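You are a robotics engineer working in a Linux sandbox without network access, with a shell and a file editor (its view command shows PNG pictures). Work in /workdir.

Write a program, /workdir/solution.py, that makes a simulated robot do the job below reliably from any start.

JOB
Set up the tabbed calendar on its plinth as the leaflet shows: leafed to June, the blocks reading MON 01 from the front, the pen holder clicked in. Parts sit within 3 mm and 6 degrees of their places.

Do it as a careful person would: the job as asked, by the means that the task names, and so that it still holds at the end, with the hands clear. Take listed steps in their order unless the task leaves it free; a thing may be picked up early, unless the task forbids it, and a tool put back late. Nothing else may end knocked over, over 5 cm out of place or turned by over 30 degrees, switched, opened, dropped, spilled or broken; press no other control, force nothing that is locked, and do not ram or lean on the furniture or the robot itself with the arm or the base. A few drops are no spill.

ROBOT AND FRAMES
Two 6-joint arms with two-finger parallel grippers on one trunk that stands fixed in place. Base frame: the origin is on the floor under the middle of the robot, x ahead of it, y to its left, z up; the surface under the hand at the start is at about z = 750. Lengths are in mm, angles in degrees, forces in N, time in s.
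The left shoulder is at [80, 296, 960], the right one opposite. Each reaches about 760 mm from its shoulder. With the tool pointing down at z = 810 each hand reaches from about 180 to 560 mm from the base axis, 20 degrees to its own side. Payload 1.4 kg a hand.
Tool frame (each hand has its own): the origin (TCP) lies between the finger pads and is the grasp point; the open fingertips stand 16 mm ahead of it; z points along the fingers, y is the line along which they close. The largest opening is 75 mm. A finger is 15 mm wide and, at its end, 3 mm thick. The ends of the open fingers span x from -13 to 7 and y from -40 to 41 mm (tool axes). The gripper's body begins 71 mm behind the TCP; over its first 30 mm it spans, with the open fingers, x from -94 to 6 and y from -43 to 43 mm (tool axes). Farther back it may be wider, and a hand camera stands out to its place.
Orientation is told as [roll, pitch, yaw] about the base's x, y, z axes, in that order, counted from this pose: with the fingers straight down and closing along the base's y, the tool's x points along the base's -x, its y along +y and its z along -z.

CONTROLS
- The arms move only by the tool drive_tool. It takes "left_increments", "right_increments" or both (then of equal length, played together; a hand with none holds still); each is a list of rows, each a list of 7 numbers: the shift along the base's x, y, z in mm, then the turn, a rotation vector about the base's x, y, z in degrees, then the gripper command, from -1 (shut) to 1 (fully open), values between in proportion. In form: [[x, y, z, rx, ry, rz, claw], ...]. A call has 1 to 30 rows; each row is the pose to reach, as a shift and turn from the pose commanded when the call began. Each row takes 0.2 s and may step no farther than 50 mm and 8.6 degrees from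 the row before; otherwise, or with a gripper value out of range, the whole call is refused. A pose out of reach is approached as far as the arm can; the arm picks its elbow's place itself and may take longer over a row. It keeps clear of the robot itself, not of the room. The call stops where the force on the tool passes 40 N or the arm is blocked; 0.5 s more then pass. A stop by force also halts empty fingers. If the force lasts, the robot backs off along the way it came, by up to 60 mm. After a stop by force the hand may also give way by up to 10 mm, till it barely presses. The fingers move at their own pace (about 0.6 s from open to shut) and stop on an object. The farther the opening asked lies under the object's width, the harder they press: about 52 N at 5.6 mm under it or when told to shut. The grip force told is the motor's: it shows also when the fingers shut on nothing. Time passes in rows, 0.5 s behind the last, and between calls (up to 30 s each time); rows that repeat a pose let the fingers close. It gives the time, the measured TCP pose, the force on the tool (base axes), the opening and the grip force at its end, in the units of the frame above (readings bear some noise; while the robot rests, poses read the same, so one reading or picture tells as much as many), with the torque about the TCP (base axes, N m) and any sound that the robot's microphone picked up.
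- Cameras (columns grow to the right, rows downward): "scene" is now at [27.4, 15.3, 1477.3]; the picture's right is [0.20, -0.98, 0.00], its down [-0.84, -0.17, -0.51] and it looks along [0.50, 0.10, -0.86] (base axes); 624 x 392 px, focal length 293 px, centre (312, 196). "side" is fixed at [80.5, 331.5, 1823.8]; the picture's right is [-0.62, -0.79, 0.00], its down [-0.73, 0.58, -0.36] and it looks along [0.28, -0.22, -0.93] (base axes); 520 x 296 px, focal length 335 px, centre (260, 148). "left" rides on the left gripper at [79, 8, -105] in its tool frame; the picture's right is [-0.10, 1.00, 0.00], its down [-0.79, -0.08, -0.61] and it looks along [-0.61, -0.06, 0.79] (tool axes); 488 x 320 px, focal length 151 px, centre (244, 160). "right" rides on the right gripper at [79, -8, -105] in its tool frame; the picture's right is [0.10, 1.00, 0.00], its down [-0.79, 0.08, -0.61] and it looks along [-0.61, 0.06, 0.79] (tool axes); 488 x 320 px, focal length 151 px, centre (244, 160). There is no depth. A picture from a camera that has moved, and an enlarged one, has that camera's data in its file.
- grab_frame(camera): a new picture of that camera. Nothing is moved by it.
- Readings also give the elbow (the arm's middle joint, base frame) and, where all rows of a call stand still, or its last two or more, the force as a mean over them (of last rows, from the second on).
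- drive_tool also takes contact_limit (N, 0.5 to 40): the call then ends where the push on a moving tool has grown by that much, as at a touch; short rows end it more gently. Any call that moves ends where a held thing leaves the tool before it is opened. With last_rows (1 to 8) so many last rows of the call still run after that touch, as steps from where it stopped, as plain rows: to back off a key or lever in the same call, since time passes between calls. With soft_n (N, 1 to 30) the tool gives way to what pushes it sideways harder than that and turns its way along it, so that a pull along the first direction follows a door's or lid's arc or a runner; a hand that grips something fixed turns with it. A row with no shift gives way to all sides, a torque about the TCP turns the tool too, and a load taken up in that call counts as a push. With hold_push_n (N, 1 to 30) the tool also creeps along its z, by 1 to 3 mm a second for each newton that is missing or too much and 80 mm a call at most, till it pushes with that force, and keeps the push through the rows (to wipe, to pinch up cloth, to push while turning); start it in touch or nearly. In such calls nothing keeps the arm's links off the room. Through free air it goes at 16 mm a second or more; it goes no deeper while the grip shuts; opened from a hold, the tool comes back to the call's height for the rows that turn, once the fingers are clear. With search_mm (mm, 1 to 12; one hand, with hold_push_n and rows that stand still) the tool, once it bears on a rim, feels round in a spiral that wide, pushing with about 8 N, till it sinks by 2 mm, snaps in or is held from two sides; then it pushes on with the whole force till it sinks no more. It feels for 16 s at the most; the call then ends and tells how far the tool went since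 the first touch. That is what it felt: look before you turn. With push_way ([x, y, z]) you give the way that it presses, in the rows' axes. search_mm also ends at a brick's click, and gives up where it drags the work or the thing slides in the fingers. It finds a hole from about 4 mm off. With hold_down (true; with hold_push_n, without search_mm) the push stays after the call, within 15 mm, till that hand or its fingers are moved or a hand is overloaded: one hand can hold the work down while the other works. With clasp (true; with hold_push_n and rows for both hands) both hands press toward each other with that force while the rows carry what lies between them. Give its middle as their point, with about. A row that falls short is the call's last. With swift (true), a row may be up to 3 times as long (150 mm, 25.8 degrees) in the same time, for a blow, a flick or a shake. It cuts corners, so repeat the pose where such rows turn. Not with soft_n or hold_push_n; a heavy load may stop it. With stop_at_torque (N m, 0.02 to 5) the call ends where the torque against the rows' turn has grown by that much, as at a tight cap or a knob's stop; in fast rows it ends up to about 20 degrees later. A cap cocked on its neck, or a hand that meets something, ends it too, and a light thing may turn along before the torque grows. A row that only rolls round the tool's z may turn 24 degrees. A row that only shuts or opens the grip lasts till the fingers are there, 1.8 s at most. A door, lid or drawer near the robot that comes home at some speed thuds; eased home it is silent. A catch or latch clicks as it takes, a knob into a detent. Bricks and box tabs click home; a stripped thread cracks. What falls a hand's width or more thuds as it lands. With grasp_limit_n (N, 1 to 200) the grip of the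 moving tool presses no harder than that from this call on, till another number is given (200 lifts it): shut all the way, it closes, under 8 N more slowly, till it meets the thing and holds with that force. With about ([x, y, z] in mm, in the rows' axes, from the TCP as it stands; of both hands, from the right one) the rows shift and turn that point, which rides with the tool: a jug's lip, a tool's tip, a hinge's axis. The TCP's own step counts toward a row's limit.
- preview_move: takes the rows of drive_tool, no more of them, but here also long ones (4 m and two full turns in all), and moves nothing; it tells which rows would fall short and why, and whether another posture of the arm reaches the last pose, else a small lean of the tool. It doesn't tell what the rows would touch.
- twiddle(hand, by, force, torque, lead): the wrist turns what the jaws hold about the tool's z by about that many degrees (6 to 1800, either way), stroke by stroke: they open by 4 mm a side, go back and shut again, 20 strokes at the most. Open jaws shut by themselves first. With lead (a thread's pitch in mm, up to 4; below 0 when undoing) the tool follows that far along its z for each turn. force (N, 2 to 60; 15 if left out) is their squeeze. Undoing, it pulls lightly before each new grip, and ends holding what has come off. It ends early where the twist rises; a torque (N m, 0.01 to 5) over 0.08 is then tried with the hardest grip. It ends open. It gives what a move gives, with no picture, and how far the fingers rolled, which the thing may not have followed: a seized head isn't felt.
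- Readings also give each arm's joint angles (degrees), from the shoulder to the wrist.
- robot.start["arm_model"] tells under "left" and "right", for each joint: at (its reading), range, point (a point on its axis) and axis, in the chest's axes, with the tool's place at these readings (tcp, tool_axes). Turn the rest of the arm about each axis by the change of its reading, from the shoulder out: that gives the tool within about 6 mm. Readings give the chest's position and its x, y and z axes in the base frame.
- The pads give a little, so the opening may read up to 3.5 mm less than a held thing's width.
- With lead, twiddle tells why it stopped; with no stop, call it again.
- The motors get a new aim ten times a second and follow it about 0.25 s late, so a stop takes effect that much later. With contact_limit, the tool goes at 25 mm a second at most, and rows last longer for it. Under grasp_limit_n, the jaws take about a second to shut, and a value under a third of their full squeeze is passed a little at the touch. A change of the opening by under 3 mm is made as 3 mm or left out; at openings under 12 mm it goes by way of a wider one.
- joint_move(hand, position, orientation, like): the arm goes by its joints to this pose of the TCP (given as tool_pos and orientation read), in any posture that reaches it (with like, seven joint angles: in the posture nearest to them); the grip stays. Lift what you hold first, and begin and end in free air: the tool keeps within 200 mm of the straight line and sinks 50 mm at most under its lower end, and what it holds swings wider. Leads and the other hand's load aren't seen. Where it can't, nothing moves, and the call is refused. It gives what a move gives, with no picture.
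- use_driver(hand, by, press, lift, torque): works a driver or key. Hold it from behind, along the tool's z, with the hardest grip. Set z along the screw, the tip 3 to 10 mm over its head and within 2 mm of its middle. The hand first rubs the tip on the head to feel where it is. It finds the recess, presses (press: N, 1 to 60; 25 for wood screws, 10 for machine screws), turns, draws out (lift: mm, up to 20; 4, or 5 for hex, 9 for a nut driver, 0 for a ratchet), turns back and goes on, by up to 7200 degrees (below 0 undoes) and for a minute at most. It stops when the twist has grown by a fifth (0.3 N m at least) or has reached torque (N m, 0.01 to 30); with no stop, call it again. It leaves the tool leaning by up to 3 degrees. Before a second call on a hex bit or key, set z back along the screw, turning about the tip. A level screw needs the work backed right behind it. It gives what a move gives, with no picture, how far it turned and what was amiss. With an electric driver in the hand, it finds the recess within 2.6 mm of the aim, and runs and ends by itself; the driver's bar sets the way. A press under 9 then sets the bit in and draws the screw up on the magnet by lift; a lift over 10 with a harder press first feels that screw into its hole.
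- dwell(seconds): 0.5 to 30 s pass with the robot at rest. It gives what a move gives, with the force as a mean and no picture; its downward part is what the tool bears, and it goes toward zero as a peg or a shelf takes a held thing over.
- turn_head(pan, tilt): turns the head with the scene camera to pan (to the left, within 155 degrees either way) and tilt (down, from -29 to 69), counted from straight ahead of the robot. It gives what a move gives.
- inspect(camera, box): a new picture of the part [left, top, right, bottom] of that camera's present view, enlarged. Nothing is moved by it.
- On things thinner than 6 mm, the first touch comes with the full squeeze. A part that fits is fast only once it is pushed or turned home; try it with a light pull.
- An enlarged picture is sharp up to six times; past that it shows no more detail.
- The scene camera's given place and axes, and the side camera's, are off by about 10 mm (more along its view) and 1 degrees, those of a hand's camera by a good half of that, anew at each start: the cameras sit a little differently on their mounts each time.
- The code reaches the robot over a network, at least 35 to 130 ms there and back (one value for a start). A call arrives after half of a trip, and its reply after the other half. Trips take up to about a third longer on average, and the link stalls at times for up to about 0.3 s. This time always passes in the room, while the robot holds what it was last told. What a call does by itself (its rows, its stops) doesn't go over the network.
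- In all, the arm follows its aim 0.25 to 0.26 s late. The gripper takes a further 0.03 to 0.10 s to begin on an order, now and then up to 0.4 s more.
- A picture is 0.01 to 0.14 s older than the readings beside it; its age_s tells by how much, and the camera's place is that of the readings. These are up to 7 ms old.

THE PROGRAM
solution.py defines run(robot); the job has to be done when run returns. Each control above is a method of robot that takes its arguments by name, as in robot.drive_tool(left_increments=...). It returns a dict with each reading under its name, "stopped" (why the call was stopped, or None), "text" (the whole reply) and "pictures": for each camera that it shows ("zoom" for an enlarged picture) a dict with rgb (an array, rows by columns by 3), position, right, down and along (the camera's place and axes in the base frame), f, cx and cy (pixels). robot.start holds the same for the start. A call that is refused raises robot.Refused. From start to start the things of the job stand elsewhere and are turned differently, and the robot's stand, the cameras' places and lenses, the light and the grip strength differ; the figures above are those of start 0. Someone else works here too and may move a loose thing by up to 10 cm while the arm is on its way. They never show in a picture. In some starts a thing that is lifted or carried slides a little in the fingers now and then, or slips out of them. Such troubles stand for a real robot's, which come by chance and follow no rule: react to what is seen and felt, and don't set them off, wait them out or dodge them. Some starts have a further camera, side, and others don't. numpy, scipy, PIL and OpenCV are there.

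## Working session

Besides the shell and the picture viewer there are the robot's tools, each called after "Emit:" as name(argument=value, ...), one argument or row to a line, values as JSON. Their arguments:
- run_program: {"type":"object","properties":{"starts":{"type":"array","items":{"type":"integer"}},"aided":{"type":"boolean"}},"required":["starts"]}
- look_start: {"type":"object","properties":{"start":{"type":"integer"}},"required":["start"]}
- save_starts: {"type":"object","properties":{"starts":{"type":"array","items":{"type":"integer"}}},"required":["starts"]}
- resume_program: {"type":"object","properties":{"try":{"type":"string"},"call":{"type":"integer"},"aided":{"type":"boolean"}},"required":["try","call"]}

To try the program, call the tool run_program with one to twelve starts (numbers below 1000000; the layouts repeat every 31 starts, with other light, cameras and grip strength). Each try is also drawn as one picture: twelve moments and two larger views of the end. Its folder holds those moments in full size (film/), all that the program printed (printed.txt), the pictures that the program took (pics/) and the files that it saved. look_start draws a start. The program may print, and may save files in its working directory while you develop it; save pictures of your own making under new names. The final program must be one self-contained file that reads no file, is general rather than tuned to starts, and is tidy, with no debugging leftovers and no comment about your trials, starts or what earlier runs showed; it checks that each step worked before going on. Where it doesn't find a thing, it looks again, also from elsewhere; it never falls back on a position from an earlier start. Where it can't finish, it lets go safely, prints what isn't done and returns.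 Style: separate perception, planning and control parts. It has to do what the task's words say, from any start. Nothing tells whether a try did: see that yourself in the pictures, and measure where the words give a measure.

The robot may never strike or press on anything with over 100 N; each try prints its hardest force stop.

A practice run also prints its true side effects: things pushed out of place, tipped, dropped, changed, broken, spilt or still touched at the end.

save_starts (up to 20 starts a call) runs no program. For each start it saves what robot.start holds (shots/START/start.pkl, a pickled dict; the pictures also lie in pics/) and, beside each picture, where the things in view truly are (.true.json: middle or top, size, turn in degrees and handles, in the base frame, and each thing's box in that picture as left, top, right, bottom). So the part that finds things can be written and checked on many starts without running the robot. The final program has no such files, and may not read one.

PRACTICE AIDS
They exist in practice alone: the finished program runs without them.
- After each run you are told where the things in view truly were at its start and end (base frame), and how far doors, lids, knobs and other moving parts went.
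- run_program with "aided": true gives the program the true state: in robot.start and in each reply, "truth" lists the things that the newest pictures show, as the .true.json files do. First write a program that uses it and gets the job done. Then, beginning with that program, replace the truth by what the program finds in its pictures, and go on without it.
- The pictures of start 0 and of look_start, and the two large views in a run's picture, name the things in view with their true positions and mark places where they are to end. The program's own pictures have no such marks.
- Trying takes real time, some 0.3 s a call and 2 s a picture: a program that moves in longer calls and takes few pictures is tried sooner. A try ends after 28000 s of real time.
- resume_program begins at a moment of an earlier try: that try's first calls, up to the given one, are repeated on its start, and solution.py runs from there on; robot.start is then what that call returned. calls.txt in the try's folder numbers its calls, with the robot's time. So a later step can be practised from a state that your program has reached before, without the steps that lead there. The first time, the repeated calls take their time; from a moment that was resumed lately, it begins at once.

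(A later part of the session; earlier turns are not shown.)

```bash
cd /workdir && cat src/arms.py src/eyes.py
```

```text
from parts import *
# ======================================================================
# Control: kinematics, and a hand that makes up for friction and offsets
# ======================================================================
ROW_MM, ROW_DEGREES = 44.0, 7.6
FULL_OPENING = 75.0
FINE = (0.7, 0.7, 1.0, 1.0, 1.0, 0.7)


class Chain:
    """The kinematics of one arm."""

    MOVING = [0, 1, 3, 4, 5, 6]
    STRAIGHT_ELBOW = 26.0

    def __init__(self, model, chest):
        self.rest = np.array(model["at"])[self.MOVING]
        self.low, self.high = np.array(model["range"])[self.MOVING].T
        self.points = transform(chest, np.array(model["point"])[self.MOVING])
        self.axes = unit(np.array(model["axis"])[self.MOVING] @ chest[:3, :3].T)
        self.tool = chest @ pose(nearest_rotation(np.array(model["tool_axes"]).T), model["tcp"])
        self.skews = np.cross(np.eye(3), self.axes[:, None])
        self.squares = self.skews @ self.skews

    def links(self, joints):
        """The tool's pose, and a point on each joint's axis with that axis."""
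        angles = np.radians(joints - self.rest)[:, None, None]
        turns = np.eye(3) + np.sin(angles) * self.skews + (1 - np.cos(angles)) * self.squares
        rotation, shift, points, axes = np.eye(3), np.zeros(3), np.zeros((6, 3)), np.zeros((6, 3))
        for k in range(6):
            points[k], axes[k] = rotation @ self.points[k] + shift, rotation @ self.axes[k]
            rotation = rotation @ turns[k]
            shift = points[k] - rotation @ self.points[k]
        return pose(rotation, shift) @ self.tool, points, axes

    def forward(self, joints):
        return self.links(joints)[0]

    def jacobian(self, joints, point):
        """How a point that rides on the tool shifts and turns for a degree of each joint."""
        _, points, axes = self.links(joints)
        return np.r_[np.radians(np.cross(axes, point - points)).T, axes.T]

    def solve(self, goal, seed):
        """The joint angles nearest to this pose, and by how many mm they miss it."""
        joints = np.array(seed, float)
        for _ in range(30):
            tool, points, axes = self.links(joints)
            miss = difference(goal, tool) * [1, 1, 1, 3, 3, 3]
            if length(miss) < 0.02:
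                break
            slope = np.r_[np.radians(np.cross(axes, tool[:3, 3] - points)).T, 3 * axes.T]
            step = np.linalg.solve(slope.T @ slope + 0.02 * np.eye(6), slope.T @ miss)
            moved = np.clip(joints + step * min(1, 25 / np.abs(step).max()), self.low, self.high)
            if length(moved - joints) < 0.002:
                break
            joints = moved
        return joints, length(miss)

    def room(self, joints):
        """Degrees to the nearest end of a joint's range, or to an elbow too straight to be steered well."""
        return float(min(*(joints - self.low), *(self.high - joints), joints[2] - self.STRAIGHT_ELBOW))

    def within_range(self, joints, spare):
        low = np.where(np.arange(6) == 2, self.STRAIGHT_ELBOW, self.low)
        return np.clip(joints, low + spare, self.high - spare)

    def telling_part(self, joints, change):
        """A change of the joints without the part that hardly moves the tool."""
        slope = self.jacobian(joints, place_of(self.forward(joints))) * np.repeat([1, 4], 3)[:, None]
        return np.linalg.solve(slope.T @ slope + 2 * np.eye(6), slope.T @ slope @ change)


class Link:
    """The robot, its newest readings, and all that it has heard."""

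    def __init__(self, robot):
        self.robot = robot
        self.readings, self.sounds = dict(robot.start), ""

    def call(self, control, **arguments):
        reply = getattr(self.robot, control)(**arguments)
        self.readings.update(reply)
        self.sounds += str(reply.get("heard", ""))
        return reply

    def picture(self, camera, box=None):
        if box is None:
            return self.call("grab_frame", camera=camera)["pictures"][camera]
        return self.call("inspect", camera=camera, box=[int(edge) for edge in box])["pictures"]["zoom"]


class Hand:
    """One arm. Poses are true ones: the motors' readings corrected by the offsets learnt so far."""

    DEAD_BAND = np.array([0.33, 0.75, 0.6, 0.45, 0.45, 0.55])
    RIPPLE = np.array([0.07, 0.15, 0.15, 0.14, 0.14, 0.15])
    STIFFNESS = np.array([80.0, 80, 80, 10, 10, 10])
    POSE_NOISE = np.array([1.5, 1.5, 1.5, 0.3, 0.3, 0.3])
    OFFSET_DOUBT = np.array([1.2, 0.7, 0.8, 3.5, 2.5, 3.5, 18, 14, 8])

    def __init__(self, link, name):
        self.link, self.name = link, name
        readings = link.readings
        chest = pose(nearest_rotation(np.array(readings["chest axes"]).T), readings["chest position"])
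        self.chain = Chain(readings["arm_model"][name], chest)
        self.aim = self.motor_pose()
        self.claw = float(np.clip(2 * self.opening / FULL_OPENING - 1, -1, 1))
        self.leads = np.array([-self.DEAD_BAND, self.DEAD_BAND])
        self.forget_offsets()
        self.halted = None

    def forget_offsets(self):
        self.offsets, self.offset_spread = np.zeros(9), np.diag(self.OFFSET_DOUBT ** 2)

    def reading(self, key):
        return np.array(self.link.readings[f"{self.name}_{key}"], float)

    @property
    def opening(self):
        return float(self.reading("gripper_width"))

    def motor_pose(self):
        rotation = Rotation.from_euler("xyz", self.reading("orientation"), degrees=True).as_matrix()
        return pose(rotation @ TOOL_DOWN, self.reading("tool_pos"))

    @property
    def joints(self):
        return self.chain.solve(self.motor_pose(), self.reading("joint angles")[Chain.MOVING])[0]

    def pose_at(self, joints):
        return shifted(self.chain.forward(joints + self.offsets[:6]), self.offsets[6:])

    @property
    def pose(self):
        return self.pose_at(self.joints)

    def joints_for(self, goal, seed=None):
        """The motor angles for a true pose, or None if it is out of reach."""
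        goal = shifted(goal, -self.offsets[6:])
        for start in (seed, self.chain.rest):
            if start is not None:
                joints, miss = self.chain.solve(goal, start)
                if miss < 0.5:
                    return joints - self.offsets[:6]
        return None

    def room_at(self, goal):
        joints = self.joints_for(goal)
        return -90.0 if joints is None else self.chain.room(joints)

    def offset_slope(self, joints, point):
        return np.c_[self.chain.jacobian(joints, point - self.offsets[6:]), np.eye(6, 3)]

    def spread_at(self, joints, point):
        """The covariance of the pose of a point that rides on the tool."""
        slope = self.offset_slope(joints, point)
        return slope @ self.offset_spread @ slope.T + np.diag(np.square(self.POSE_NOISE))

    def doubt_at(self, point):
        """How far off a thing at this point may seem to the hand: three shifts and three turns."""
        return np.sqrt(np.diag(self.spread_at(self.joints, point))) + np.repeat([2.5, 0.7], 3)

    def learn_offsets(self, seen, known):
        """Corrects the offsets from the pose at which a part with a known pose was seen."""
        joints, tool = self.joints, self.pose
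        slope = self.offset_slope(joints, place_of(tool))
        gain = self.offset_spread @ slope.T @ np.linalg.inv(self.spread_at(joints, place_of(tool)))
        self.offsets += gain @ difference(known @ inverse(seen) @ tool, tool)
        self.offset_spread -= gain @ slope @ self.offset_spread

    def send(self, aims, **options):
        """Drives the motors through these poses. Tells whether the last one was commanded."""
        rows, self.halted = [], None
        for aim in aims:
            before = rows[-1] if rows else self.aim
            step = difference(aim, before)
            count = int(max(length(step[:3]) / 49, length(step[3:]) / 8.4)) + 1
            rows += [nudged(before, step * (k + 1) / count) for k in range(count)]
        for first in range(0, len(rows), 18):
            part = rows[first:first + 18]
            increments = [[*map(float, difference(row, self.aim)), self.claw] for row in part]
            reply = self.link.call("drive_tool", **{f"{self.name}_increments": increments}, **options)
            self.halted = reply["stopped"] or next((key for key in reply if "out of reach" in key), None)
            self.aim = self.motor_pose() if self.halted else part[-1]
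            if self.halted:
                return False
        return True

    def follow(self, path, learn=True, **options):
        """Takes the joints along a path, each commanded ahead by the lead that its friction needs."""
        at, aims = self.joints, []
        for joints in path:
            way = np.clip((joints - at) / 0.08, -1, 1)
            lead = self.leads.mean(0) + way * (self.leads[1] - self.leads[0]) / 2
            aims.append(self.chain.forward(np.clip(joints + lead, self.chain.low + 0.3, self.chain.high - 0.3)))
            at = joints
        done = self.send(aims, **options)
        if done and learn:
            miss = np.clip(self.chain.telling_part(at, at - self.joints) * np.abs(way), -4, 4)
            own = np.clip(miss, -0.3, 0.3)
            self.leads += miss - own + 0.2 * own
            self.leads[(way > 0).astype(int), np.arange(6)] += 0.35 * own
            half = np.clip((self.leads[1] - self.leads[0]) / 2, 0.5 * self.DEAD_BAND, 1.8 * self.DEAD_BAND)
            self.leads = self.leads.mean(0) + [-half, half]
        return done

    def path_through(self, poses, pace=1.0):
        """Joint angles along straight lines through these poses, or None if one is out of reach."""
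        path, before = [self.joints], self.pose
        for goal in poses:
            step = difference(goal, before)
            count = int(max(length(step[:3]) / ROW_MM, length(step[3:]) / ROW_DEGREES) / pace) + 1
            for k in range(count):
                path.append(self.joints_for(nudged(before, step * (k + 1) / count), path[-1]))
                if path[-1] is None:
                    return None
            before = goal
        return path[1:]

    def path_over(self, stops, pace=1.0):
        """Joint angles along straight lines in joint space, eased at the ends of each."""
        path = [self.joints]
        for end in stops:
            start = path[-1]
            knots = [self.chain.forward(joints) for joints in np.linspace(start, end, 9)]
            steps = np.array([difference(b, a) for a, b in zip(knots, knots[1:])])
            rows = 8 * max(np.linalg.norm(steps[:, :3], axis=1).max() / ROW_MM,
                           np.linalg.norm(steps[:, 3:], axis=1).max() / ROW_DEGREES) / pace
            speeds = np.r_[0.5, np.ones(int(rows)), 0.5]
            path += [start + (end - start) * share for share in np.cumsum(speeds) / speeds.sum()]
        return path[1:]

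    def glide(self, *poses, pace=1.0, **options):
        path = self.path_through(poses, pace)
        return path is not None and self.follow(path, **options)

    def swing(self, goal, pace=1.0, **options):
        end = self.joints_for(goal, self.joints)
        return end is not None and self.follow(self.path_over([end], pace), **options)

    def settle(self, goal, point=None, within=FINE, tries=7):
        """Brings a point of the tool frame to its place, moving only the joints that help.

        within gives the error to put up with: three shifts and three turns, in the base axes.
        """
        carried = offset(*(FINGERTIP if point is None else point))
        weights = 1 / np.array(within, float)
        for attempt in range(tries + 1):
            joints = self.joints
            at = self.pose_at(joints) @ carried
            miss = difference(goal @ carried, at) * weights
            if np.abs(miss).max() < 1 or attempt == tries:
                break
            if np.abs(miss).max() > 8:
                moved = self.glide(goal, pace=0.4)
            else:
                slope = self.chain.jacobian(joints, place_of(at) - self.offsets[6:]) * weights[:, None]
                moved = self.follow([joints + self.steadiest_step(slope, miss)])
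            if not moved:
                return False
        return bool(np.abs(miss).max() < 2)

    def steadiest_step(self, slope, miss):
        """The joint step that leaves the least error, given that each joint moved adds its ripple."""
        ripple = (slope ** 2).sum(0) * self.RIPPLE ** 2
        options = []
        for used in list(itertools.product((0.0, 1.0), repeat=6))[1:]:
            part = slope * used
            step = np.linalg.solve(part.T @ part + 0.01 * np.eye(6), part.T @ miss)
            options.append((length(miss - part @ step) ** 2 + ripple @ used, step))
        return min(options, key=lambda option: option[0])[1]

    def lean(self, shift, rows=1):
        """Commands the hand that much farther, so that it presses on what it touches."""
        return self.send([shifted(self.aim, np.multiply(shift, (k + 1) / rows)) for k in range(rows)])

    def press(self, goal, force, rows=1):
        """Takes each joint past a pose by as much as it gives under this force (N) on the TCP."""
        joints = self.joints_for(goal, self.joints)
        if joints is None:
            return False
        slope = self.chain.jacobian(joints, place_of(self.chain.forward(joints)))[:3]
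        give = np.degrees(np.degrees(slope.T @ force) / 1000 / self.STIFFNESS)
        return self.follow(np.linspace(self.joints, joints + give, rows + 1)[1:], learn=False)

    def relax(self):
        """Commands the hand to where it is, so that it does not spring away when it lets go."""
        self.leads = np.array([-self.DEAD_BAND, self.DEAD_BAND])
        return self.send([self.motor_pose()])

    def open_to(self, opening, **options):
        self.claw = float(np.clip(2 * opening / FULL_OPENING - 1, -1, 1))
        return self.send([self.aim], **options)
from arms import *
# ======================================================================
# Perception: the cameras
# ======================================================================


def given_camera(picture):
    axes = np.column_stack([picture["right"], picture["down"], picture["along"]])
    return pose(nearest_rotation(axes), picture["position"])


class Camera:
    """A camera whose pose is kept more exactly than its pictures tell."""

    def __init__(self, link, name):
        self.link, self.name = link, name
        self.lens = link.robot.start["pictures"][name]
        self.pose = given_camera(self.lens)

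    def turn(self, pan, tilt):
        """Turns the head. Gives the new view."""
        self.link.call("turn_head", pan=pan, tilt=tilt)
        self.lens = self.link.picture(self.name)
        self.pose = given_camera(self.lens)
        return View(self.lens, self.pose)

    def scale_at(self, point):
        return View(self.lens, self.pose).scale_at(point)

    def doubt_at(self, point):
        """How far off a thing at this point may seem: three shifts and three turns."""
        return np.array([1, 1, 0.3, 0.1, 0.1, 0.4])

    def look(self, points=None, margin=6):
        """A new view; with points, one enlarged on them."""
        camera, box = self.pose, None
        if points is not None:
            whole = View(self.lens, camera)
            pixels = whole.project(points)
            low, high = (np.clip(corner, 0, whole.size) for corner in (pixels.min(0) - margin, pixels.max(0) + margin))
            half = np.maximum(high - low, whole.size / 6) / 2
            middle = np.clip((low + high) / 2, half, whole.size - half)
            box = np.r_[middle - half, middle + half] if (2 * half < 0.9 * whole.size).all() else None
        return View(self.link.picture(self.name, box), camera)

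    def look_for(self, model, guess, doubt, hidden=()):
        """A view of where a part may be. hidden lists the bodies that block the view, by their corners."""
        corners = transform(guess, model.ends[:, 0])
        view = self.look(corners, 4 + 2 * max(doubt[:3]) * self.scale_at(corners.mean(0)))
        for points in hidden:
            view.hide(points)
        return view

    def sight(self, model, guess, doubt, least, hidden=()):
        """The pose of a part near the guessed one, or None if less than the least share of it shows."""
        fit = locate(self.look_for(model, guess, doubt, hidden), model, guess, doubt, least + 0.1)
        return fit.frame if fit.support >= least and fit.count >= 16 else None


class HandCamera(Camera):
    """The camera on a hand. Its place on the hand is measured on the outline of the fingers."""

    def __init__(self, hand):
        self.link, self.name, self.hand = hand.link, hand.name, hand
        self.lens = self.link.robot.start["pictures"][self.name]
        self.mount = inverse(hand.motor_pose()) @ given_camera(self.lens)

    @property
    def pose(self):
        return self.hand.pose @ self.mount

    def doubt_at(self, point):
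        return self.hand.doubt_at(point)

    def aimed(self, rotation, target, distance, above=24.0):
        """The pose of a hand turned like this that shows a target so many degrees above its fingers."""
        sight = rotation @ self.mount[:3, :3] @ rx(above) @ Z
        return pose(rotation, target - distance * sight - rotation @ place_of(self.mount))

    def measure_mount(self):
        """Tells whether the fingers stood out well enough."""
        eye = offset(*place_of(self.mount))
        model = Edges().add(finger_edges(self.hand.opening), inverse(eye))
        view = Camera.look(self, transform(self.hand.pose @ eye, model.ends[:, 0]), margin=18)
        view.camera = self.mount
        fit = locate(view, model, eye, (5, 4, 5, 0.4, 0.4, 0.4), enough=0.85)
        if fit.support > 0.75:
            self.mount = eye @ inverse(fit.frame) @ self.mount
        return fit.support > 0.75

    def measure_grip(self, model, grip):
        """The hand's pose in the frame of the part that it holds, or None if that does not show there."""
        held, slipped = (0.4, 0.5, 2, 0.3, 0.7, 0.3), (4, 0.6, 5, 0.6, 6, 0.6)
        view = self.look_for(model, self.hand.pose @ inverse(grip), slipped)
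        view.camera = self.mount
        for doubt, least in ((held, 0.62), (slipped, 0.45)):
            fit = locate(view, model, inverse(grip), doubt)
            if fit.support > least:
                return inverse(fit.frame)
        return None

    def look(self, points=None, margin=6):
        view = super().look(points, margin)
        tool = self.hand.pose
        for side in (1, -1):
            view.hide(transform(tool, finger_points(FINGER_HULL, side, self.hand.opening)), 2)
        view.hide(transform(tool, box_corners([-60, -50, -90], [14, 50, -56])), 2)
        return view
```

```bash
cd /workdir && cat src/room.py src/cell.py
```

```text
from eyes import *
# ======================================================================
# Planning: what stands in the way, and routes round it
# ======================================================================
FINGER_SECTIONS = ((15, -10, 3), (6, -18, 4), (-3, -25, 6), (-14, -32, 8), (-25, -39, 12),
                   (-36, -47, 17), (-48, -62, 22))


def surface_balls(low, high, spacing):
    """Points on the faces of a box, as balls without a radius."""
    low, high = np.array(low, float), np.array(high, float)
    axes = [np.linspace(a, b, int(np.ceil((b - a) / spacing)) + 1) for a, b in zip(low, high)]
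    points = np.array(list(itertools.product(*axes)))
    points = points[((points == low) | (points == high)).any(1)]
    return np.c_[points, np.zeros(len(points))]


def rod_balls(a, b, radius, count):
    return np.c_[np.linspace(a, b, count), np.full(count, radius)]


def moved_balls(frame, balls):
    return np.c_[transform(frame, balls[:, :3]), balls[:, 3]]


def gap_between(some, others):
    return (cdist(some[:, :3], others[:, :3]) - some[:, 3:] - others[:, 3]).min()


FINGER_BALLS = np.concatenate([surface_balls([low, 0, z], [5, thick, z], 14) for z, low, thick in FINGER_SECTIONS])
PALM_BALLS = np.r_[surface_balls([-94, -43, -101], [6, 43, -60], 15),
                   rod_balls([-44, 0, -110], [-44, 0, -190], 31, 5)]


class Room:
    """Named groups of boxes that an arm has to keep clear of."""

    def __init__(self):
        self.groups = {}

    def add(self, name, frame, *boxes):
        self.groups.setdefault(name, []).extend(
            (frame @ offset(*np.add(low, high) / 2), np.subtract(high, low) / 2) for low, high in boxes)

    def put(self, name, frame, *boxes):
        self.remove(name)
        self.add(name, frame, *boxes)

    def remove(self, *names):
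        for name in names:
            self.groups.pop(name, None)

    def gaps(self, balls, ignore=()):
        """For each group, how near these balls (x, y, z, radius) come to it."""
        gaps = {}
        for name, boxes in self.groups.items():
            for frame, half in boxes if name not in ignore else ():
                beyond = np.abs((balls[:, :3] - frame[:3, 3]) @ frame[:3, :3]) - half
                apart = np.sqrt(np.square(np.maximum(beyond, 0)).sum(1)) + np.minimum(beyond.max(1), 0)
                gaps[name] = min(gaps.get(name, np.inf), (apart - balls[:, 3]).min())
        return gaps


TRUNK = Room()
TRUNK.put("robot", np.eye(4), ([-200, -433, 791], [170, 433, 855]), ([-100, -50, 0], [50, 50, 1600]),
          ([7, 247, 850], [113, 353, 1003]), ([7, -353, 850], [113, -247, 1003]))


class Pilot:
    """Plans one arm's moves so that it, and what it holds, keep clear of the room and the other arm."""

    def __init__(self, hand, camera, room):
        self.hand, self.camera, self.room = hand, camera, room
        self.other = None
        self.load = np.zeros((0, 4))
        self.chance = np.random.default_rng(0)

    def tool_balls(self, opening):
        eye = place_of(self.camera.mount)
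        finger = FINGER_BALLS + [0, opening / 2, 0, 0]
        return np.r_[self.load, finger, finger * [1, -1, 1, 1], PALM_BALLS,
                     rod_balls([-15, 0, -125], eye, 9, 8), [[*eye, 19]] * 3]

    def arm_balls(self, joints):
        """The tool's pose, and balls that cover the arm down to its wrist."""
        tool, points, axes = self.hand.chain.links(joints + self.hand.offsets[:6])
        elbow, wrist, heel = points[2], points[3], transform(tool, [-44, 0, -166])
        outward = unit(points[4] - heel)
        balls = np.r_[rod_balls(points[1], elbow, 45, 5), rod_balls(elbow, wrist, 44, 7),
                      rod_balls(wrist, wrist + 70 * outward, 36, 3), rod_balls(heel, heel + 72 * outward, 34, 4)]
        shift = self.hand.offsets[6:]
        return shifted(tool, shift), balls + [*shift, 0]

    def gaps(self, joints, opening=None, ignore=()):
        tool, arm = self.arm_balls(joints)
        fingers = self.tool_balls(self.hand.opening if opening is None else opening)
        balls = np.r_[moved_balls(tool, fingers), arm[5:]]
        gaps = self.room.gaps(balls, ignore)
        gaps.update(TRUNK.gaps(moved_balls(self.hand.chain.forward(joints) @ inverse(tool), balls)))
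        gaps["upper arm"] = gap_between(arm[:5], balls[:len(fingers)]) - 8
        if "other arm" not in ignore:
            gaps["other arm"] = gap_between(self.other.balls(), balls[::-3]) - 10
        return gaps

    def balls(self):
        """A rough cover of the whole arm as it stands."""
        tool, arm = self.arm_balls(self.hand.joints)
        return np.r_[arm, moved_balls(tool, self.tool_balls(self.hand.opening)[::-4])]

    def clearance(self, joints, opening=None, ignore=()):
        return min(self.gaps(joints, opening, ignore).values())

    def merit(self, poses, opening=None, ignore=(), spare=12.0, gap=15.0):
        """How well the arm can take these poses: 1 with all the joint range and room asked for, under 0 if not."""
        joints, worst = None, 1.0
        for goal in poses:
            joints = self.hand.joints_for(goal, joints)
            if joints is None:
                return -9.0
            worst = min(worst, (self.hand.chain.room(joints) - 3) / spare,
                        (self.clearance(joints, opening, ignore) - 2) / gap)
            if worst < 0:
                break
        return worst

    def best(self, options, poses_of=lambda goal: [goal], **terms):
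        """The first of the options with full merit, else the one with the most; None if none will do."""
        chosen, most = None, 0.0
        for option in options:
            merit = self.merit(poses_of(option), **terms)
            if merit > most:
                chosen, most = option, merit
            if most >= 1:
                break
        return chosen

    def viewpoint(self, target, eyes):
        """A free pose with the camera at one of these places, and the target just clear of the fingers."""
        options = []
        for eye in eyes:
            cameras = [pose(axes_from(target - eye, 0.01 * X - Z) @ rz(roll) @ rx(-26), eye) for roll in range(0, 360, 15)]
            options += sorted((camera @ inverse(self.camera.mount) for camera in cameras), key=self.hand.room_at)[:-7:-1]
        return self.best(options, spare=15, gap=28)

    def stretch_is_clear(self, start, end, needs, ignore):
        """Whether a straight joint move keeps a gap that grows from what is needed at its ends."""
        count = int(np.abs(end - start).max() / 3) + 2
        for share in sorted(np.linspace(0, 1, count + 1)[1:-1], key=lambda each: abs(each - 0.5)):
            need = min(needs[0] + 2 * share * count, needs[1] + 2 * (1 - share) * count, 22)
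            if self.clearance(start + (end - start) * share, ignore=ignore) < need:
                return False
        return True

    def route(self, goal, ignore=()):
        """Joint angles to pass through on a free way to this pose, or None."""
        start = self.hand.joints
        end = self.hand.joints_for(goal, start)
        if end is None:
            return None
        first, last = (min(self.clearance(joints, ignore=ignore), 22) - 4 for joints in (start, end))
        if self.stretch_is_clear(start, end, (first, last), ignore):
            return [end]
        for stops in self.detours(start, end):
            knots, needs = [start, *stops, end], [first] + [22] * len(stops) + [last]
            if all(self.clearance(stop, ignore=ignore) > 22 for stop in stops) \
                    and all(self.stretch_is_clear(*knots[k:k + 2], needs[k:k + 2], ignore) for k in range(len(stops) + 1)):
                return knots[1:]
        return None

    def detours(self, start, end):
        """Lists of stops between two postures, the shorter ways first."""
        chain = self.hand.chain
        for size in np.linspace(0.2, 1.2, 11):
            for count in (1, 2) * 12:
                stops = []
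                for share in [self.chance.uniform(0.1, 1)] if count == 1 else [0.1, self.chance.uniform(0.85, 1)]:
                    joints = start + (end - start) * share
                    tool = chain.forward(joints)
                    away = size * (self.chance.normal([-50, 0, 140], 60) - 60 * tool[:3, 2])
                    stops.append(chain.within_range(chain.solve(shifted(tool, away), joints)[0], 6))
                yield stops

    def go(self, goal, pace=1.0, ignore=()):
        """Takes the hand to this pose through free air. Tells whether it got there."""
        stops = None if goal is None else self.route(goal, ignore)
        return stops is not None and self.hand.follow(self.hand.path_over(stops, pace))
from plans import *
# ======================================================================
# Control: the robot at its desk
# ======================================================================


class Trouble(Exception):
    """A step did not work."""


def need(condition, what):
    if not condition:
        raise Trouble(what)


class Arm(Pilot):
    """A hand with its camera and its planner."""

    def __init__(self, link, name, room):
        hand = Hand(link, name)
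        super().__init__(hand, HandCamera(hand), room)
        self.name, self.side = name, 1 if name == "left" else -1
        self.rest = pose(TOOL_DOWN, [250, self.side * 490, 1010])
        self.calibrated, self.width = False, 0.0

    def park(self):
        """Takes the hand out of the head's view; what it carries keeps its attitude."""
        if len(self.load):
            places = itertools.product((400, 340, 460), self.side * np.array([420, 340, 260]), (1020, 980))
            return self.go(self.best(pose(self.hand.pose, place) for place in places), pace=0.6)
        return self.parked or self.go(self.rest)

    @property
    def parked(self):
        return length(difference(self.rest, self.hand.pose)) < 25

    def sight(self, model, guess, least, slack=0.0, hidden=()):
        """As Camera.sight, for a part that may have moved by slack (mm)."""
        doubt = self.hand.doubt_at(place_of(guess)) + slack * np.array([1, 1, 0.3, 0.1, 0.1, 0.4])
        return self.camera.sight(model, guess, doubt, least, hidden)

    def close_in(self, grip, before, within=1.0):
        """Comes to rest exactly on the pose before a grip, then goes straight on to the grip."""
        hand = self.hand
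        need(hand.glide(before, pace=0.6), f"the {self.name} hand was held up")
        hand.settle(before, within=np.multiply(within, FINE), tries=4)
        need(hand.glide(grip, pace=0.3), f"the {self.name} hand was held up")
        hand.settle(grip, within=np.multiply(1.5 * within, FINE), tries=2)

    def holds(self, width, leeway=2.5):
        return abs(self.hand.opening - width) < leeway

    def carry(self, balls):
        self.load, self.width = balls, self.hand.opening

    @property
    def carries(self):
        """Whether what the hand took is still between its fingers."""
        return len(self.load) > 0 and self.holds(self.width)

    def back_off(self):
        """Frees a hand that carries nothing from whatever it touches."""
        hand = self.hand
        if not self.carries and not self.parked:
            self.let_go(hand.opening + 14 if hand.claw == -1 and hand.opening > 1.5 else hand.opening)
        self.load = self.load if self.carries else self.load[:0]

    def put_down(self, spots):
        """Lets go of the load just over the spot where it can be brought lowest."""
        for height, spot in itertools.product(range(10, 260, 10), spots):
            goal = pose(self.hand.pose, spot + height * Z)
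            if self.merit([goal], spare=1, gap=1) > 0 and self.go(goal, pace=0.5):
                return self.let_go(self.hand.opening + 25)

    def let_go(self, opening, back=50.0):
        self.hand.relax()
        self.hand.open_to(opening)
        self.load = self.load[:0]
        self.hand.glide(self.hand.pose @ offset(z=-back), pace=0.5)

    def telling_pose(self, target):
        """Of some free poses that show the target, the one that tells most about the joints' offsets."""
        options = []
        for _ in range(60):
            yaw, pitch, roll = self.chance.uniform([-15, 10, -85], [85, 55, 85]) * [-self.side, -1, 1]
            goal = self.camera.aimed(rz(yaw) @ ry(pitch) @ rz(roll) @ TOOL_DOWN, target, self.chance.uniform(260, 320))
            if self.merit([goal], spare=14, gap=55) >= 1:
                spread = self.hand.spread_at(self.hand.joints_for(goal), place_of(goal))
                travel = np.abs(self.hand.joints_for(goal) - self.hand.joints).max()
                options.append((np.linalg.slogdet(spread)[1] - travel / 250, goal))
        return max(options, key=lambda option: option[0])[1] if options else None

    def calibrate(self, plinth, hidden=()):
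        """Learns the camera's mount and the joints' offsets by looking at the plinth from several sides."""
        self.hand.forget_offsets()
        measured, looks = self.camera.measure_mount(), 0
        for _ in range(10):
            goal = self.telling_pose(place_of(plinth))
            if goal is not None and self.go(goal):
                measured = measured or self.camera.measure_mount()
                seen = self.sight(EDGES["plinth"], plinth, 0.65, hidden=hidden)
                if measured and seen is not None:
                    self.hand.learn_offsets(seen, plinth)
                    looks += 1
            if looks == 5:
                break
        need(looks >= 3, f"the {self.name} hand could not see the plinth")
```

```bash
cd /workdir && cat src/plans.py
```

```text
from room import *
# ======================================================================
# Planning: where things stand, and how the hands take and move them
# ======================================================================


class Layout(Room):
    """The poses of the things on the desk, kept together with the room that they take up."""

    def __init__(self):
        super().__init__()
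        self.poses, self.bases = {}, {}

    def __getitem__(self, name):
        return self.poses[name]

    def note(self, name, frame):
        """Notes a thing's pose; what stands on it moves along."""
        riders = {each: frame @ inverse(self[name]) @ self[each] for each, base in self.bases.items() if base == name}
        self.poses[name] = frame
        self.put(name, frame, *SHAPES[name])
        if name in SEATS:
            self.bases[name] = self.base_under(frame)
        elif name == "calendar" and tilt_of(frame) > 45:
            self.bases[name] = "plinth"
            self.add(name, frame @ BACK_BOARD, BACK_BOARD_BOX)
        elif name == "calendar":
            self.bases[name] = "pad"
            self.put("riser", frame, *SHAPES["riser"])
        for each, moved in riders.items():
            self.note(each, moved)

    def note_taken(self, name):
        self.remove(name)
        self.bases.pop(name, None)

    def base_under(self, frame):
        for base in {"plinth", "rack"} & self.poses.keys():
            if (np.abs(place_of(inverse(self[base]) @ frame)) < np.subtract(SHAPES[base][0][1], 5))[:2].all():
                return base
        return "pad"

    def on_plinth(self, name):
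        """A thing's pose in the plinth's frame."""
        return inverse(self["plinth"]) @ self[name]

    def corners(self, *names):
        """The corners of each box of these things."""
        return [transform(frame, box_corners(-half, half)) for name in names for frame, half in self.groups.get(name, ())]

    def seat(self, name):
        return self["plinth"] @ SEATS[name]

    def note_pad(self, frame):
        """Also closes the desk round the pad: the leaflet behind it, and the odds and ends beside it."""
        self.poses["pad"] = frame
        self.put("desk", frame, ([-1500, -900, -700], [1500, 900, 0]))
        self.put("surroundings", frame, ([-1500, 205, 0], [1500, 900, 40]), ([500, -170, 0], [1500, 900, 45]),
                 ([-900, -70, 0], [-650, 900, 325]))
        self.put("leaflet", frame @ offset(0, 175, -5) @ pose(rx(-25)), ([-220, 0, 0], [270, 200, 340]))


def balls_of(name, grip, spacing=20):
    """A thing as balls in the tool frame, when the tool has this pose in the thing's frame."""
    return moved_balls(inverse(grip), np.concatenate([surface_balls(*box, spacing) for box in SHAPES[name]]))


def tent_balls(grip):
    """The same for the calendar with its back board swung out."""
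    return np.r_[balls_of("calendar", grip), moved_balls(inverse(grip) @ BACK_BOARD, surface_balls(*BACK_BOARD_BOX, 20))]


def tip_at(rotation, place):
    return pose(rotation, place - rotation @ FINGERTIP)


FOOT_OPENING = 58.0
FOOT_POSTURES = [(slant, dip) for dip in (30, 35, 39, 43) for slant in (32, 24)]


def foot_grip(slant, dip=0.0):
    """The left hand on the calendar's lower edge, coming so many degrees from its left and from above."""
    return tip_at(rz(25 - slant) @ rx(-dip) @ rz(-25) @ axes_from(Y, -Z), np.array([-80, FOOT + 19, -4.4]))


def foot_approach(slant, dip):
    """From the front, till the lower finger is under the edge that overhangs the riser; then up."""
    under = shifted(foot_grip(slant, dip), [0, 6 - 0.4 * dip, -23.5]) @ offset(y=-FOOT_OPENING / 2)
    return [shifted(under, way * rz(-slant) @ Y + up * Z) for way, up in ((-45, 60), (-28, 0), (0, 0), (15, 60), (15, 145))]


def ring_grip(x=10.0, y=-2.0, z=-1.0, slant=50.0, lean=35.0):
    """The right hand on the calendar's rings, coming from the right; x, y and z place its fingertips."""
    return tip_at(rx(lean) @ rz(-slant) @ axes_from(-Y, Z), np.array([x, y, z]))


RING_LOOKS = (ring_grip(20, -50, -3, 15, 85) @ offset(z=-150), ring_grip(125, -60, 85))
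RING_APPROACH = (ring_grip(50, 35, 60), ring_grip(30, 40, 20), ring_grip(10, 25))


def handover_poses():
    """Poses of the calendar in which the left hand may offer it."""
    for roll, height, y, x, yaw in itertools.product((20, 35), (960, 1000), (50, 0, 100), (460, 420, 380), (-130, -140, -120)):
        yield pose(rz(yaw) @ ry(roll), [x, y, height]) @ offset(y=85)


def leaf_pose(month, posture, angle, beside=0.0):
    """The shut fingers behind a month's tab, in the standing calendar's frame, with its leaf at this angle."""
    side = 1 - 2 * (month % 2)
    yaw, pitch = (np.interp(angle, (5, 80), ends) for ends in zip(posture, (30, 15)))
    rotation = STANDING[:3, :3].T @ axes_from(rz(-side * yaw) @ ry(-side * pitch) @ X * -side, side * Z)
    touch = [np.interp(angle, (0, 50, 90, 166), values)
             for values in ((4.5, 4.5, -22, -23), (0, 5 * side, 5 * side, 0), (-4, -4, -2, -2))]
    tab = rx(-angle) @ [side * (TAB_END - 1 + beside), tab_corners(month)[:, 1].mean(), 2]
    return pose(rotation, tab - rotation @ touch)


def leaf_stroke(month, posture):
    """The hand's poses for turning one leaf: ready, beside the tab, behind it, over the top and away."""
    behind = np.degrees(10 / tab_corners(month)[:, 1].mean())
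    steps = [(22, 45), (behind, 28), *((angle, 0) for angle in np.r_[behind, 4:198:8]), (180, 45)]
    return [leaf_pose(month, posture, *step) for step in steps]


LEAF_POSTURES = [(yaw, pitch) for pitch in (22, 29, 36) for yaw in (35, 45, 25, 15)]


def nudge_touches(way):
    """Poses of the shut fingers, in the standing calendar's frame, that touch it for a push along way."""
    spot = transform(STANDING, [-way[0] * HALF_WIDTH, -122, -1] if way[0] else [0, -150, FRONT_FACE])
    for pitch, yaw, side in itertools.product((25, 35, 45, 55), (0, 15, -15, 30, -30), [-way[0]] if way[0] else (1, -1)):
        sine, cosine = np.sin(np.radians(pitch)), np.cos(np.radians(pitch))
        rotation = axes_from(cosine * rz(yaw) @ way - sine * Z, side * Z)
        yield inverse(STANDING) @ tip_at(rotation, spot - 3 * sine * way)


def nudge_stroke(touch, way, shift):
    """The hand's poses, in the plinth's axes turned along with the calendar: ready, before the touch, and pushing."""
    along = STANDING[:3, :3].T @ np.array([way, Z]).T
    return [shifted(touch, along @ step) for step in ((-55, 40), (-8, 0), (shift, 0))]


def rib_grip(way, lean):
    """A fingertip in each of the plinth's grooves."""
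    depth = RECESS_DEPTH - 8 * np.sin(np.radians(abs(lean)))
    return tip_at(ry(lean) @ rz(way) @ TOOL_DOWN, GROOVES.mean(0) * Y - depth * Z)


RIB_GRIPS = [rib_grip(way, lean) for lean in (0, 9, -9, 16, -16) for way in (0, 180)]


def plinth_ways(layout):
    """Ways to turn the plinth toward the robot, as lists of its poses; the fuller turns come first.

    It is turned where it stands if there is room, else drawn from under the calendar and turned in the air.
    """
    start, pad = layout["plinth"], layout["pad"]
    body = balls_of("plinth", np.eye(4))
    askew = abs(wrap(yaw_of(start) - yaw_of(pad)))

    def free(frames):
        return all(min(layout.gaps(moved_balls(frame, body), ("plinth", "desk")).values()) > 6 for frame in frames)

    def raised(frame):
        """Up, and toward the robot where nothing stands in the way."""
        rises = ([shifted(frame, share * (62 * Z - back * pad[:3, 1])) for share in (0.1, 0.4, 0.7, 1)] for back in (35, 15, 0))
        return next(filter(free, rises), [None])[-1]

    slides = (shifted(start, right * pad[:3, 0]) for right in range(0, 70, 10))
    slid = next((frame for frame in slides if raised(frame) is not None), None)
    rise = None if slid is None else [shifted(start, 6 * Z), shifted(slid, 6 * Z), raised(slid)]
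    for short, y, x, sign in itertools.product((0, 5, 20, 45, 80), (25, 5, -15, -40), (37, 15, 60), (1, -1)):
        end = pad @ pose(rz(sign * short), [x, y, PLINTH_TOP - PAD_TOP])
        if short < askew - 4 and free([end]):
            low = [shifted(nudged(start, share * difference(end, start)), 6 * Z) for share in np.linspace(0, 1, 7)]
            if free(low[1:]):
                yield [*low, end]
            angle, above = wrap(yaw_of(end) - yaw_of(start)), raised(end)
            for whole in (angle, angle - 360 * np.sign(angle)) if rise and above is not None else ():
                turning = [pose(rz(yaw_of(start) + part), transform(pad, [35, min(y - 25, -15), 80])) for part in np.linspace(0, whole, 9)]
                yield [*rise, *turning, above, shifted(end, 6 * Z), end]


def plan_plinth_turn(layout, arms):
    """The arm, its grip and the plinth's poses on the way, or None."""
    def suits(arm, grip, frames):
        return arm.merit([frame @ grip for frame in frames], FULL_OPENING, ("plinth",), spare=3, gap=5) >= 1

    start = layout["plinth"]
    holds = [(arm, grip) for grip in RIB_GRIPS for arm in arms if suits(arm, grip, [start, shifted(start, 25 * Z)])]
    return next(((arm, grip, way) for way in plinth_ways(layout) for arm, grip in holds if suits(arm, grip, way[::-1])), None)


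# Leafing draws the calendar to the left and to the front, so it is set down a little to the right and behind.
SETTING = offset(1.8, 0.8) @ STANDING
CALENDAR_FEET = np.array([[x, FOOT, -3] for x in (-70, 70)] + [transform(BACK_BOARD, [0, FOOT - HINGE[1], -3])])
CALENDAR_WAIST = np.array([[x, FOOT / 2, 0] for x in (-50, 50)])


def setting_error(calendar, points):
    """How far (mm) these points of the calendar are from where it is to be set, given its pose in the plinth's frame."""
    return float(np.linalg.norm(transform(calendar, points) - transform(SETTING, points), axis=1).max())


def calendar_miss(calendar):
    """The shift that takes the calendar's middle to its place, given its pose in the plinth's frame."""
    return (transform(STANDING, CALENDAR_WAIST) - transform(calendar, CALENDAR_WAIST)).mean(0) * [1, 1, 0]


def in_grooves(calendar):
    return bool((np.abs(transform(calendar, CALENDAR_FEET) - transform(STANDING, CALENDAR_FEET)) < [7, 6, 2.6]).all())


LOW_THINGS = ("desk", "plinth", "rack", *BLOCK_SIZES)
BLOCK_GRIPS = [tip_at(axes_from(z, y), 1.5 * z) for axis in np.eye(3) for y in (axis, -axis)
               for z in turn(np.outer(range(0, 360, 15), y)) @ np.roll(axis, 1)]
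BLOCK_TWISTS = [pose(rx(lean) @ rz(yaw), abs(lean) / 2.5 * Z) for lean in (0, 15, -15) for yaw in (0, 14, -14, 28, -28)]
LEAVING_SPARE = 6.0


def hover_for(name):
    return 70.0 if name == "pen" else 45.0


def opening_for(name, grip, spare=0.0):
    width = np.abs(grip[:3, 1]) @ BLOCK_SIZES[name] if name in BLOCK_SIZES else 2 * SHAPES[name][-1][1][0]
    return min(float(width) + spare, FULL_OPENING)


def grip_merit(pilot, name, frame, grip, spare):
    """As Pilot.merit, for taking or leaving a small part in this pose; an upright hand counts for more."""
    goal = frame @ grip
    tilt = angle_between(goal[:3, 2], -Z)
    if tilt > 52 or abs(goal[2, 1]) > 0.45:
        return -9.0
    opening = opening_for(name, grip, spare)
    merit = pilot.merit([goal, shifted(goal, hover_for(name) * Z)], opening, (name, *LOW_THINGS), spare=22, gap=18)
    if merit > 0:
        merit = min(merit, pilot.clearance(pilot.hand.joints_for(goal), opening, (name,)) / 4)
    return merit * (1 - tilt / 200)


class Move:
    """How a small part is taken and where it goes.

    grip is the hand's pose in the part's frame, once the part is turned by twist where it stands:
    a round part is only thought so, a block is turned by the closing fingers. The part ends at the
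    pose end in the frame of base, which is the plinth or the pad. dips lists the ways in which it
    can be felt into its seat.
    """

    def __init__(self, name, arm, grip, twist, base, end, dips=()):
        self.name, self.arm, self.grip, self.twist = name, arm, grip, twist
        self.base, self.end, self.dips = base, end, list(dips)


def twisted(frame, twist):
    return shifted(twist @ pose(frame), place_of(frame))


def taking_spare(name, twist=np.eye(4)):
    return 16 + 0.4 * length(rotvec_of(twist)) if name in BLOCK_SIZES else 24


def resting_poses(layout, name):
    """Poses in which a block may be put down on the pad for a new grip, the upright ones first."""
    spots = transform(layout["pad"], [[x, y, 15] for x in range(-350, 400, 40) for y in range(-110, 60, 40)])
    free = [spot for spot in spots if min(layout.gaps(np.array([[*spot, 62]]), (name, "desk")).values()) > 0]
    free.sort(key=lambda spot: length(spot - place_of(layout[name])) + 0.5 * abs(spot[0] - 400))
    for lying in [np.eye(3), rx(90), rx(-90)] + ([] if name == "weekday" else [ry(90), ry(-90)]):
        for spot, yaw in itertools.product(free[:7:3], range(0, 360, 30)):
            yield pose(rz(yaw) @ lying, spot)


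def dip_poses(name, end, way):
    """A part's poses, in the plinth's frame, for feeling it into its seat by drawing it this way.

    It is tilted so that its foremost corner is lowest: over the seat, dipped in, drawn against the walls, and set upright.
    """
    if name in BLOCK_SIZES:
        corner, slope, above = BLOCK_SIZES[name] / 2 * (way - Z), 4.3 / BLOCK_SIZES[name] * way, 0
    else:
        corner, slope, above = PEG_RADIUS * way, 0.26 * way, PEG_LENGTH / 2 + 0.5
    tilted, home = turn(np.degrees(np.cross(Z, slope))), place_of(end) + corner + above * Z
    return [pose(rotation @ end[:3, :3], home + ahead * unit(way) + up * Z - rotation @ corner)
            for rotation, ahead, up in ((tilted, -7, 11), (tilted, -7, 0.5), (tilted, 5, 0), (np.eye(3), 3.5, 0))]


def lowest_height(name, frame):
    return float(transform(frame, box_corners(*SHAPES[name][0]))[:, 2].min())


def plan_dips(layout, arm, name, end, grip):
    """The ways in which a part can be felt into its seat in this grip. The holder is held best across the pads."""
    across = unit((end @ grip)[:3, 1] * [1, 1, 0])
    across *= -np.sign(across @ [-0.3, 1, 0])
    ways = np.array([[-1, -1, 0], [1, -1, 0], [-1, 1, 0], [1, 1, 0]]) if name in BLOCK_SIZES else [
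        rz(angle) @ across for angle in (0, 180, 90, -90)]
    for dip in (dip_poses(name, end, way) for way in ways):
        if all(grip_merit(arm, name, layout["plinth"] @ frame, grip, 0) > 0.1 for frame in dip[1:3]):
            yield dip


def plan_block_move(layout, arms, name):
    """A block's next move: into its pocket, or onto the pad where no one grip does for both ends."""
    def usable(frame, holds, spare, least):
        merits = {(arm, k): grip_merit(arm, name, frame, BLOCK_GRIPS[k], spare) for arm, k in holds}
        return {hold: merit for hold, merit in merits.items() if merit > least}

    def shared(first, second):
        return max((hold for hold in first if hold in second), key=lambda hold: min(first[hold], second[hold]), default=None)

    every = list(itertools.product(arms, range(len(BLOCK_GRIPS))))
    seating = usable(layout.seat(name), every, LEAVING_SPARE, 0)
    seating = {(arm, k): merit for (arm, k), merit in seating.items()
               if any(plan_dips(layout, arm, name, SEATS[name], BLOCK_GRIPS[k]))}
    for least, twist in itertools.product((0.35, 0.0), BLOCK_TWISTS):
        end = {hold: merit for hold, merit in seating.items() if merit > least}
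        start = end and usable(twisted(layout[name], twist), every, taking_spare(name, twist), least)
        if hold := shared(start, end):
            arm, grip = hold[0], BLOCK_GRIPS[hold[1]]
            return Move(name, arm, grip, twist, "plinth", SEATS[name], plan_dips(layout, arm, name, SEATS[name], grip))
        for stop in resting_poses(layout, name) if start else ():
            hold = shared(start, usable(stop, start, taking_spare(name), least))
            if hold and (tilt_of(layout[name]) - tilt_of(stop) > 45 or usable(stop, end, taking_spare(name), least)):
                return Move(name, hold[0], BLOCK_GRIPS[hold[1]], twist, "pad", inverse(layout["pad"]) @ stop)
    return None


def plan_rod_move(layout, arms, name):
    """The move of the holder or the pen into its seat."""
    def ranked_twists(arm, frame, grip):
        twists = [pose(turn(angle * frame[:3, 2])) for angle in range(0, 360, 15)]
        merits = [grip_merit(arm, name, twisted(frame, twist), grip, taking_spare(name)) for twist in twists]
        return sorted(zip(merits, twists), key=lambda each: -each[0])

    options = []
    for tilt, arm in itertools.product((-15, 0, -22, -30, -37, -45, 15, 30, 45), arms):
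        rotation = ry(tilt) @ TOOL_DOWN
        grip = pose(rotation, {"holder": 33, "pen": 92}[name] * Z - rotation @ [-4, 0, 4])
        first, twist = ranked_twists(arm, layout[name], grip)[0]
        options += [(min(first, second), arm, grip, twist, twisted(SEATS[name], last))
                    for second, last in ranked_twists(arm, layout.seat(name), grip)[:6]]
    for merit, arm, grip, twist, end in sorted(options, key=lambda each: -min(each[0], 0.55)):
        move = Move(name, arm, grip, twist, "plinth", end, plan_dips(layout, arm, name, end, grip) if name == "holder" else ())
        if merit > 0 and (move.dips or name == "pen"):
            return move
    return None


def sits_in_seat(name, frame):
    """Whether a part, given in the plinth's frame, is where it belongs. The pen leans as it will."""
    shift, angle = {"holder": (5, 3.5), "pen": (6, 9)}.get(name, (3.2, 6.5))
    turned = length(rotvec_of(frame)) if name in BLOCK_SIZES else tilt_of(frame)
    return length(place_of(frame) - place_of(SEATS[name])) < shift and turned < angle
```

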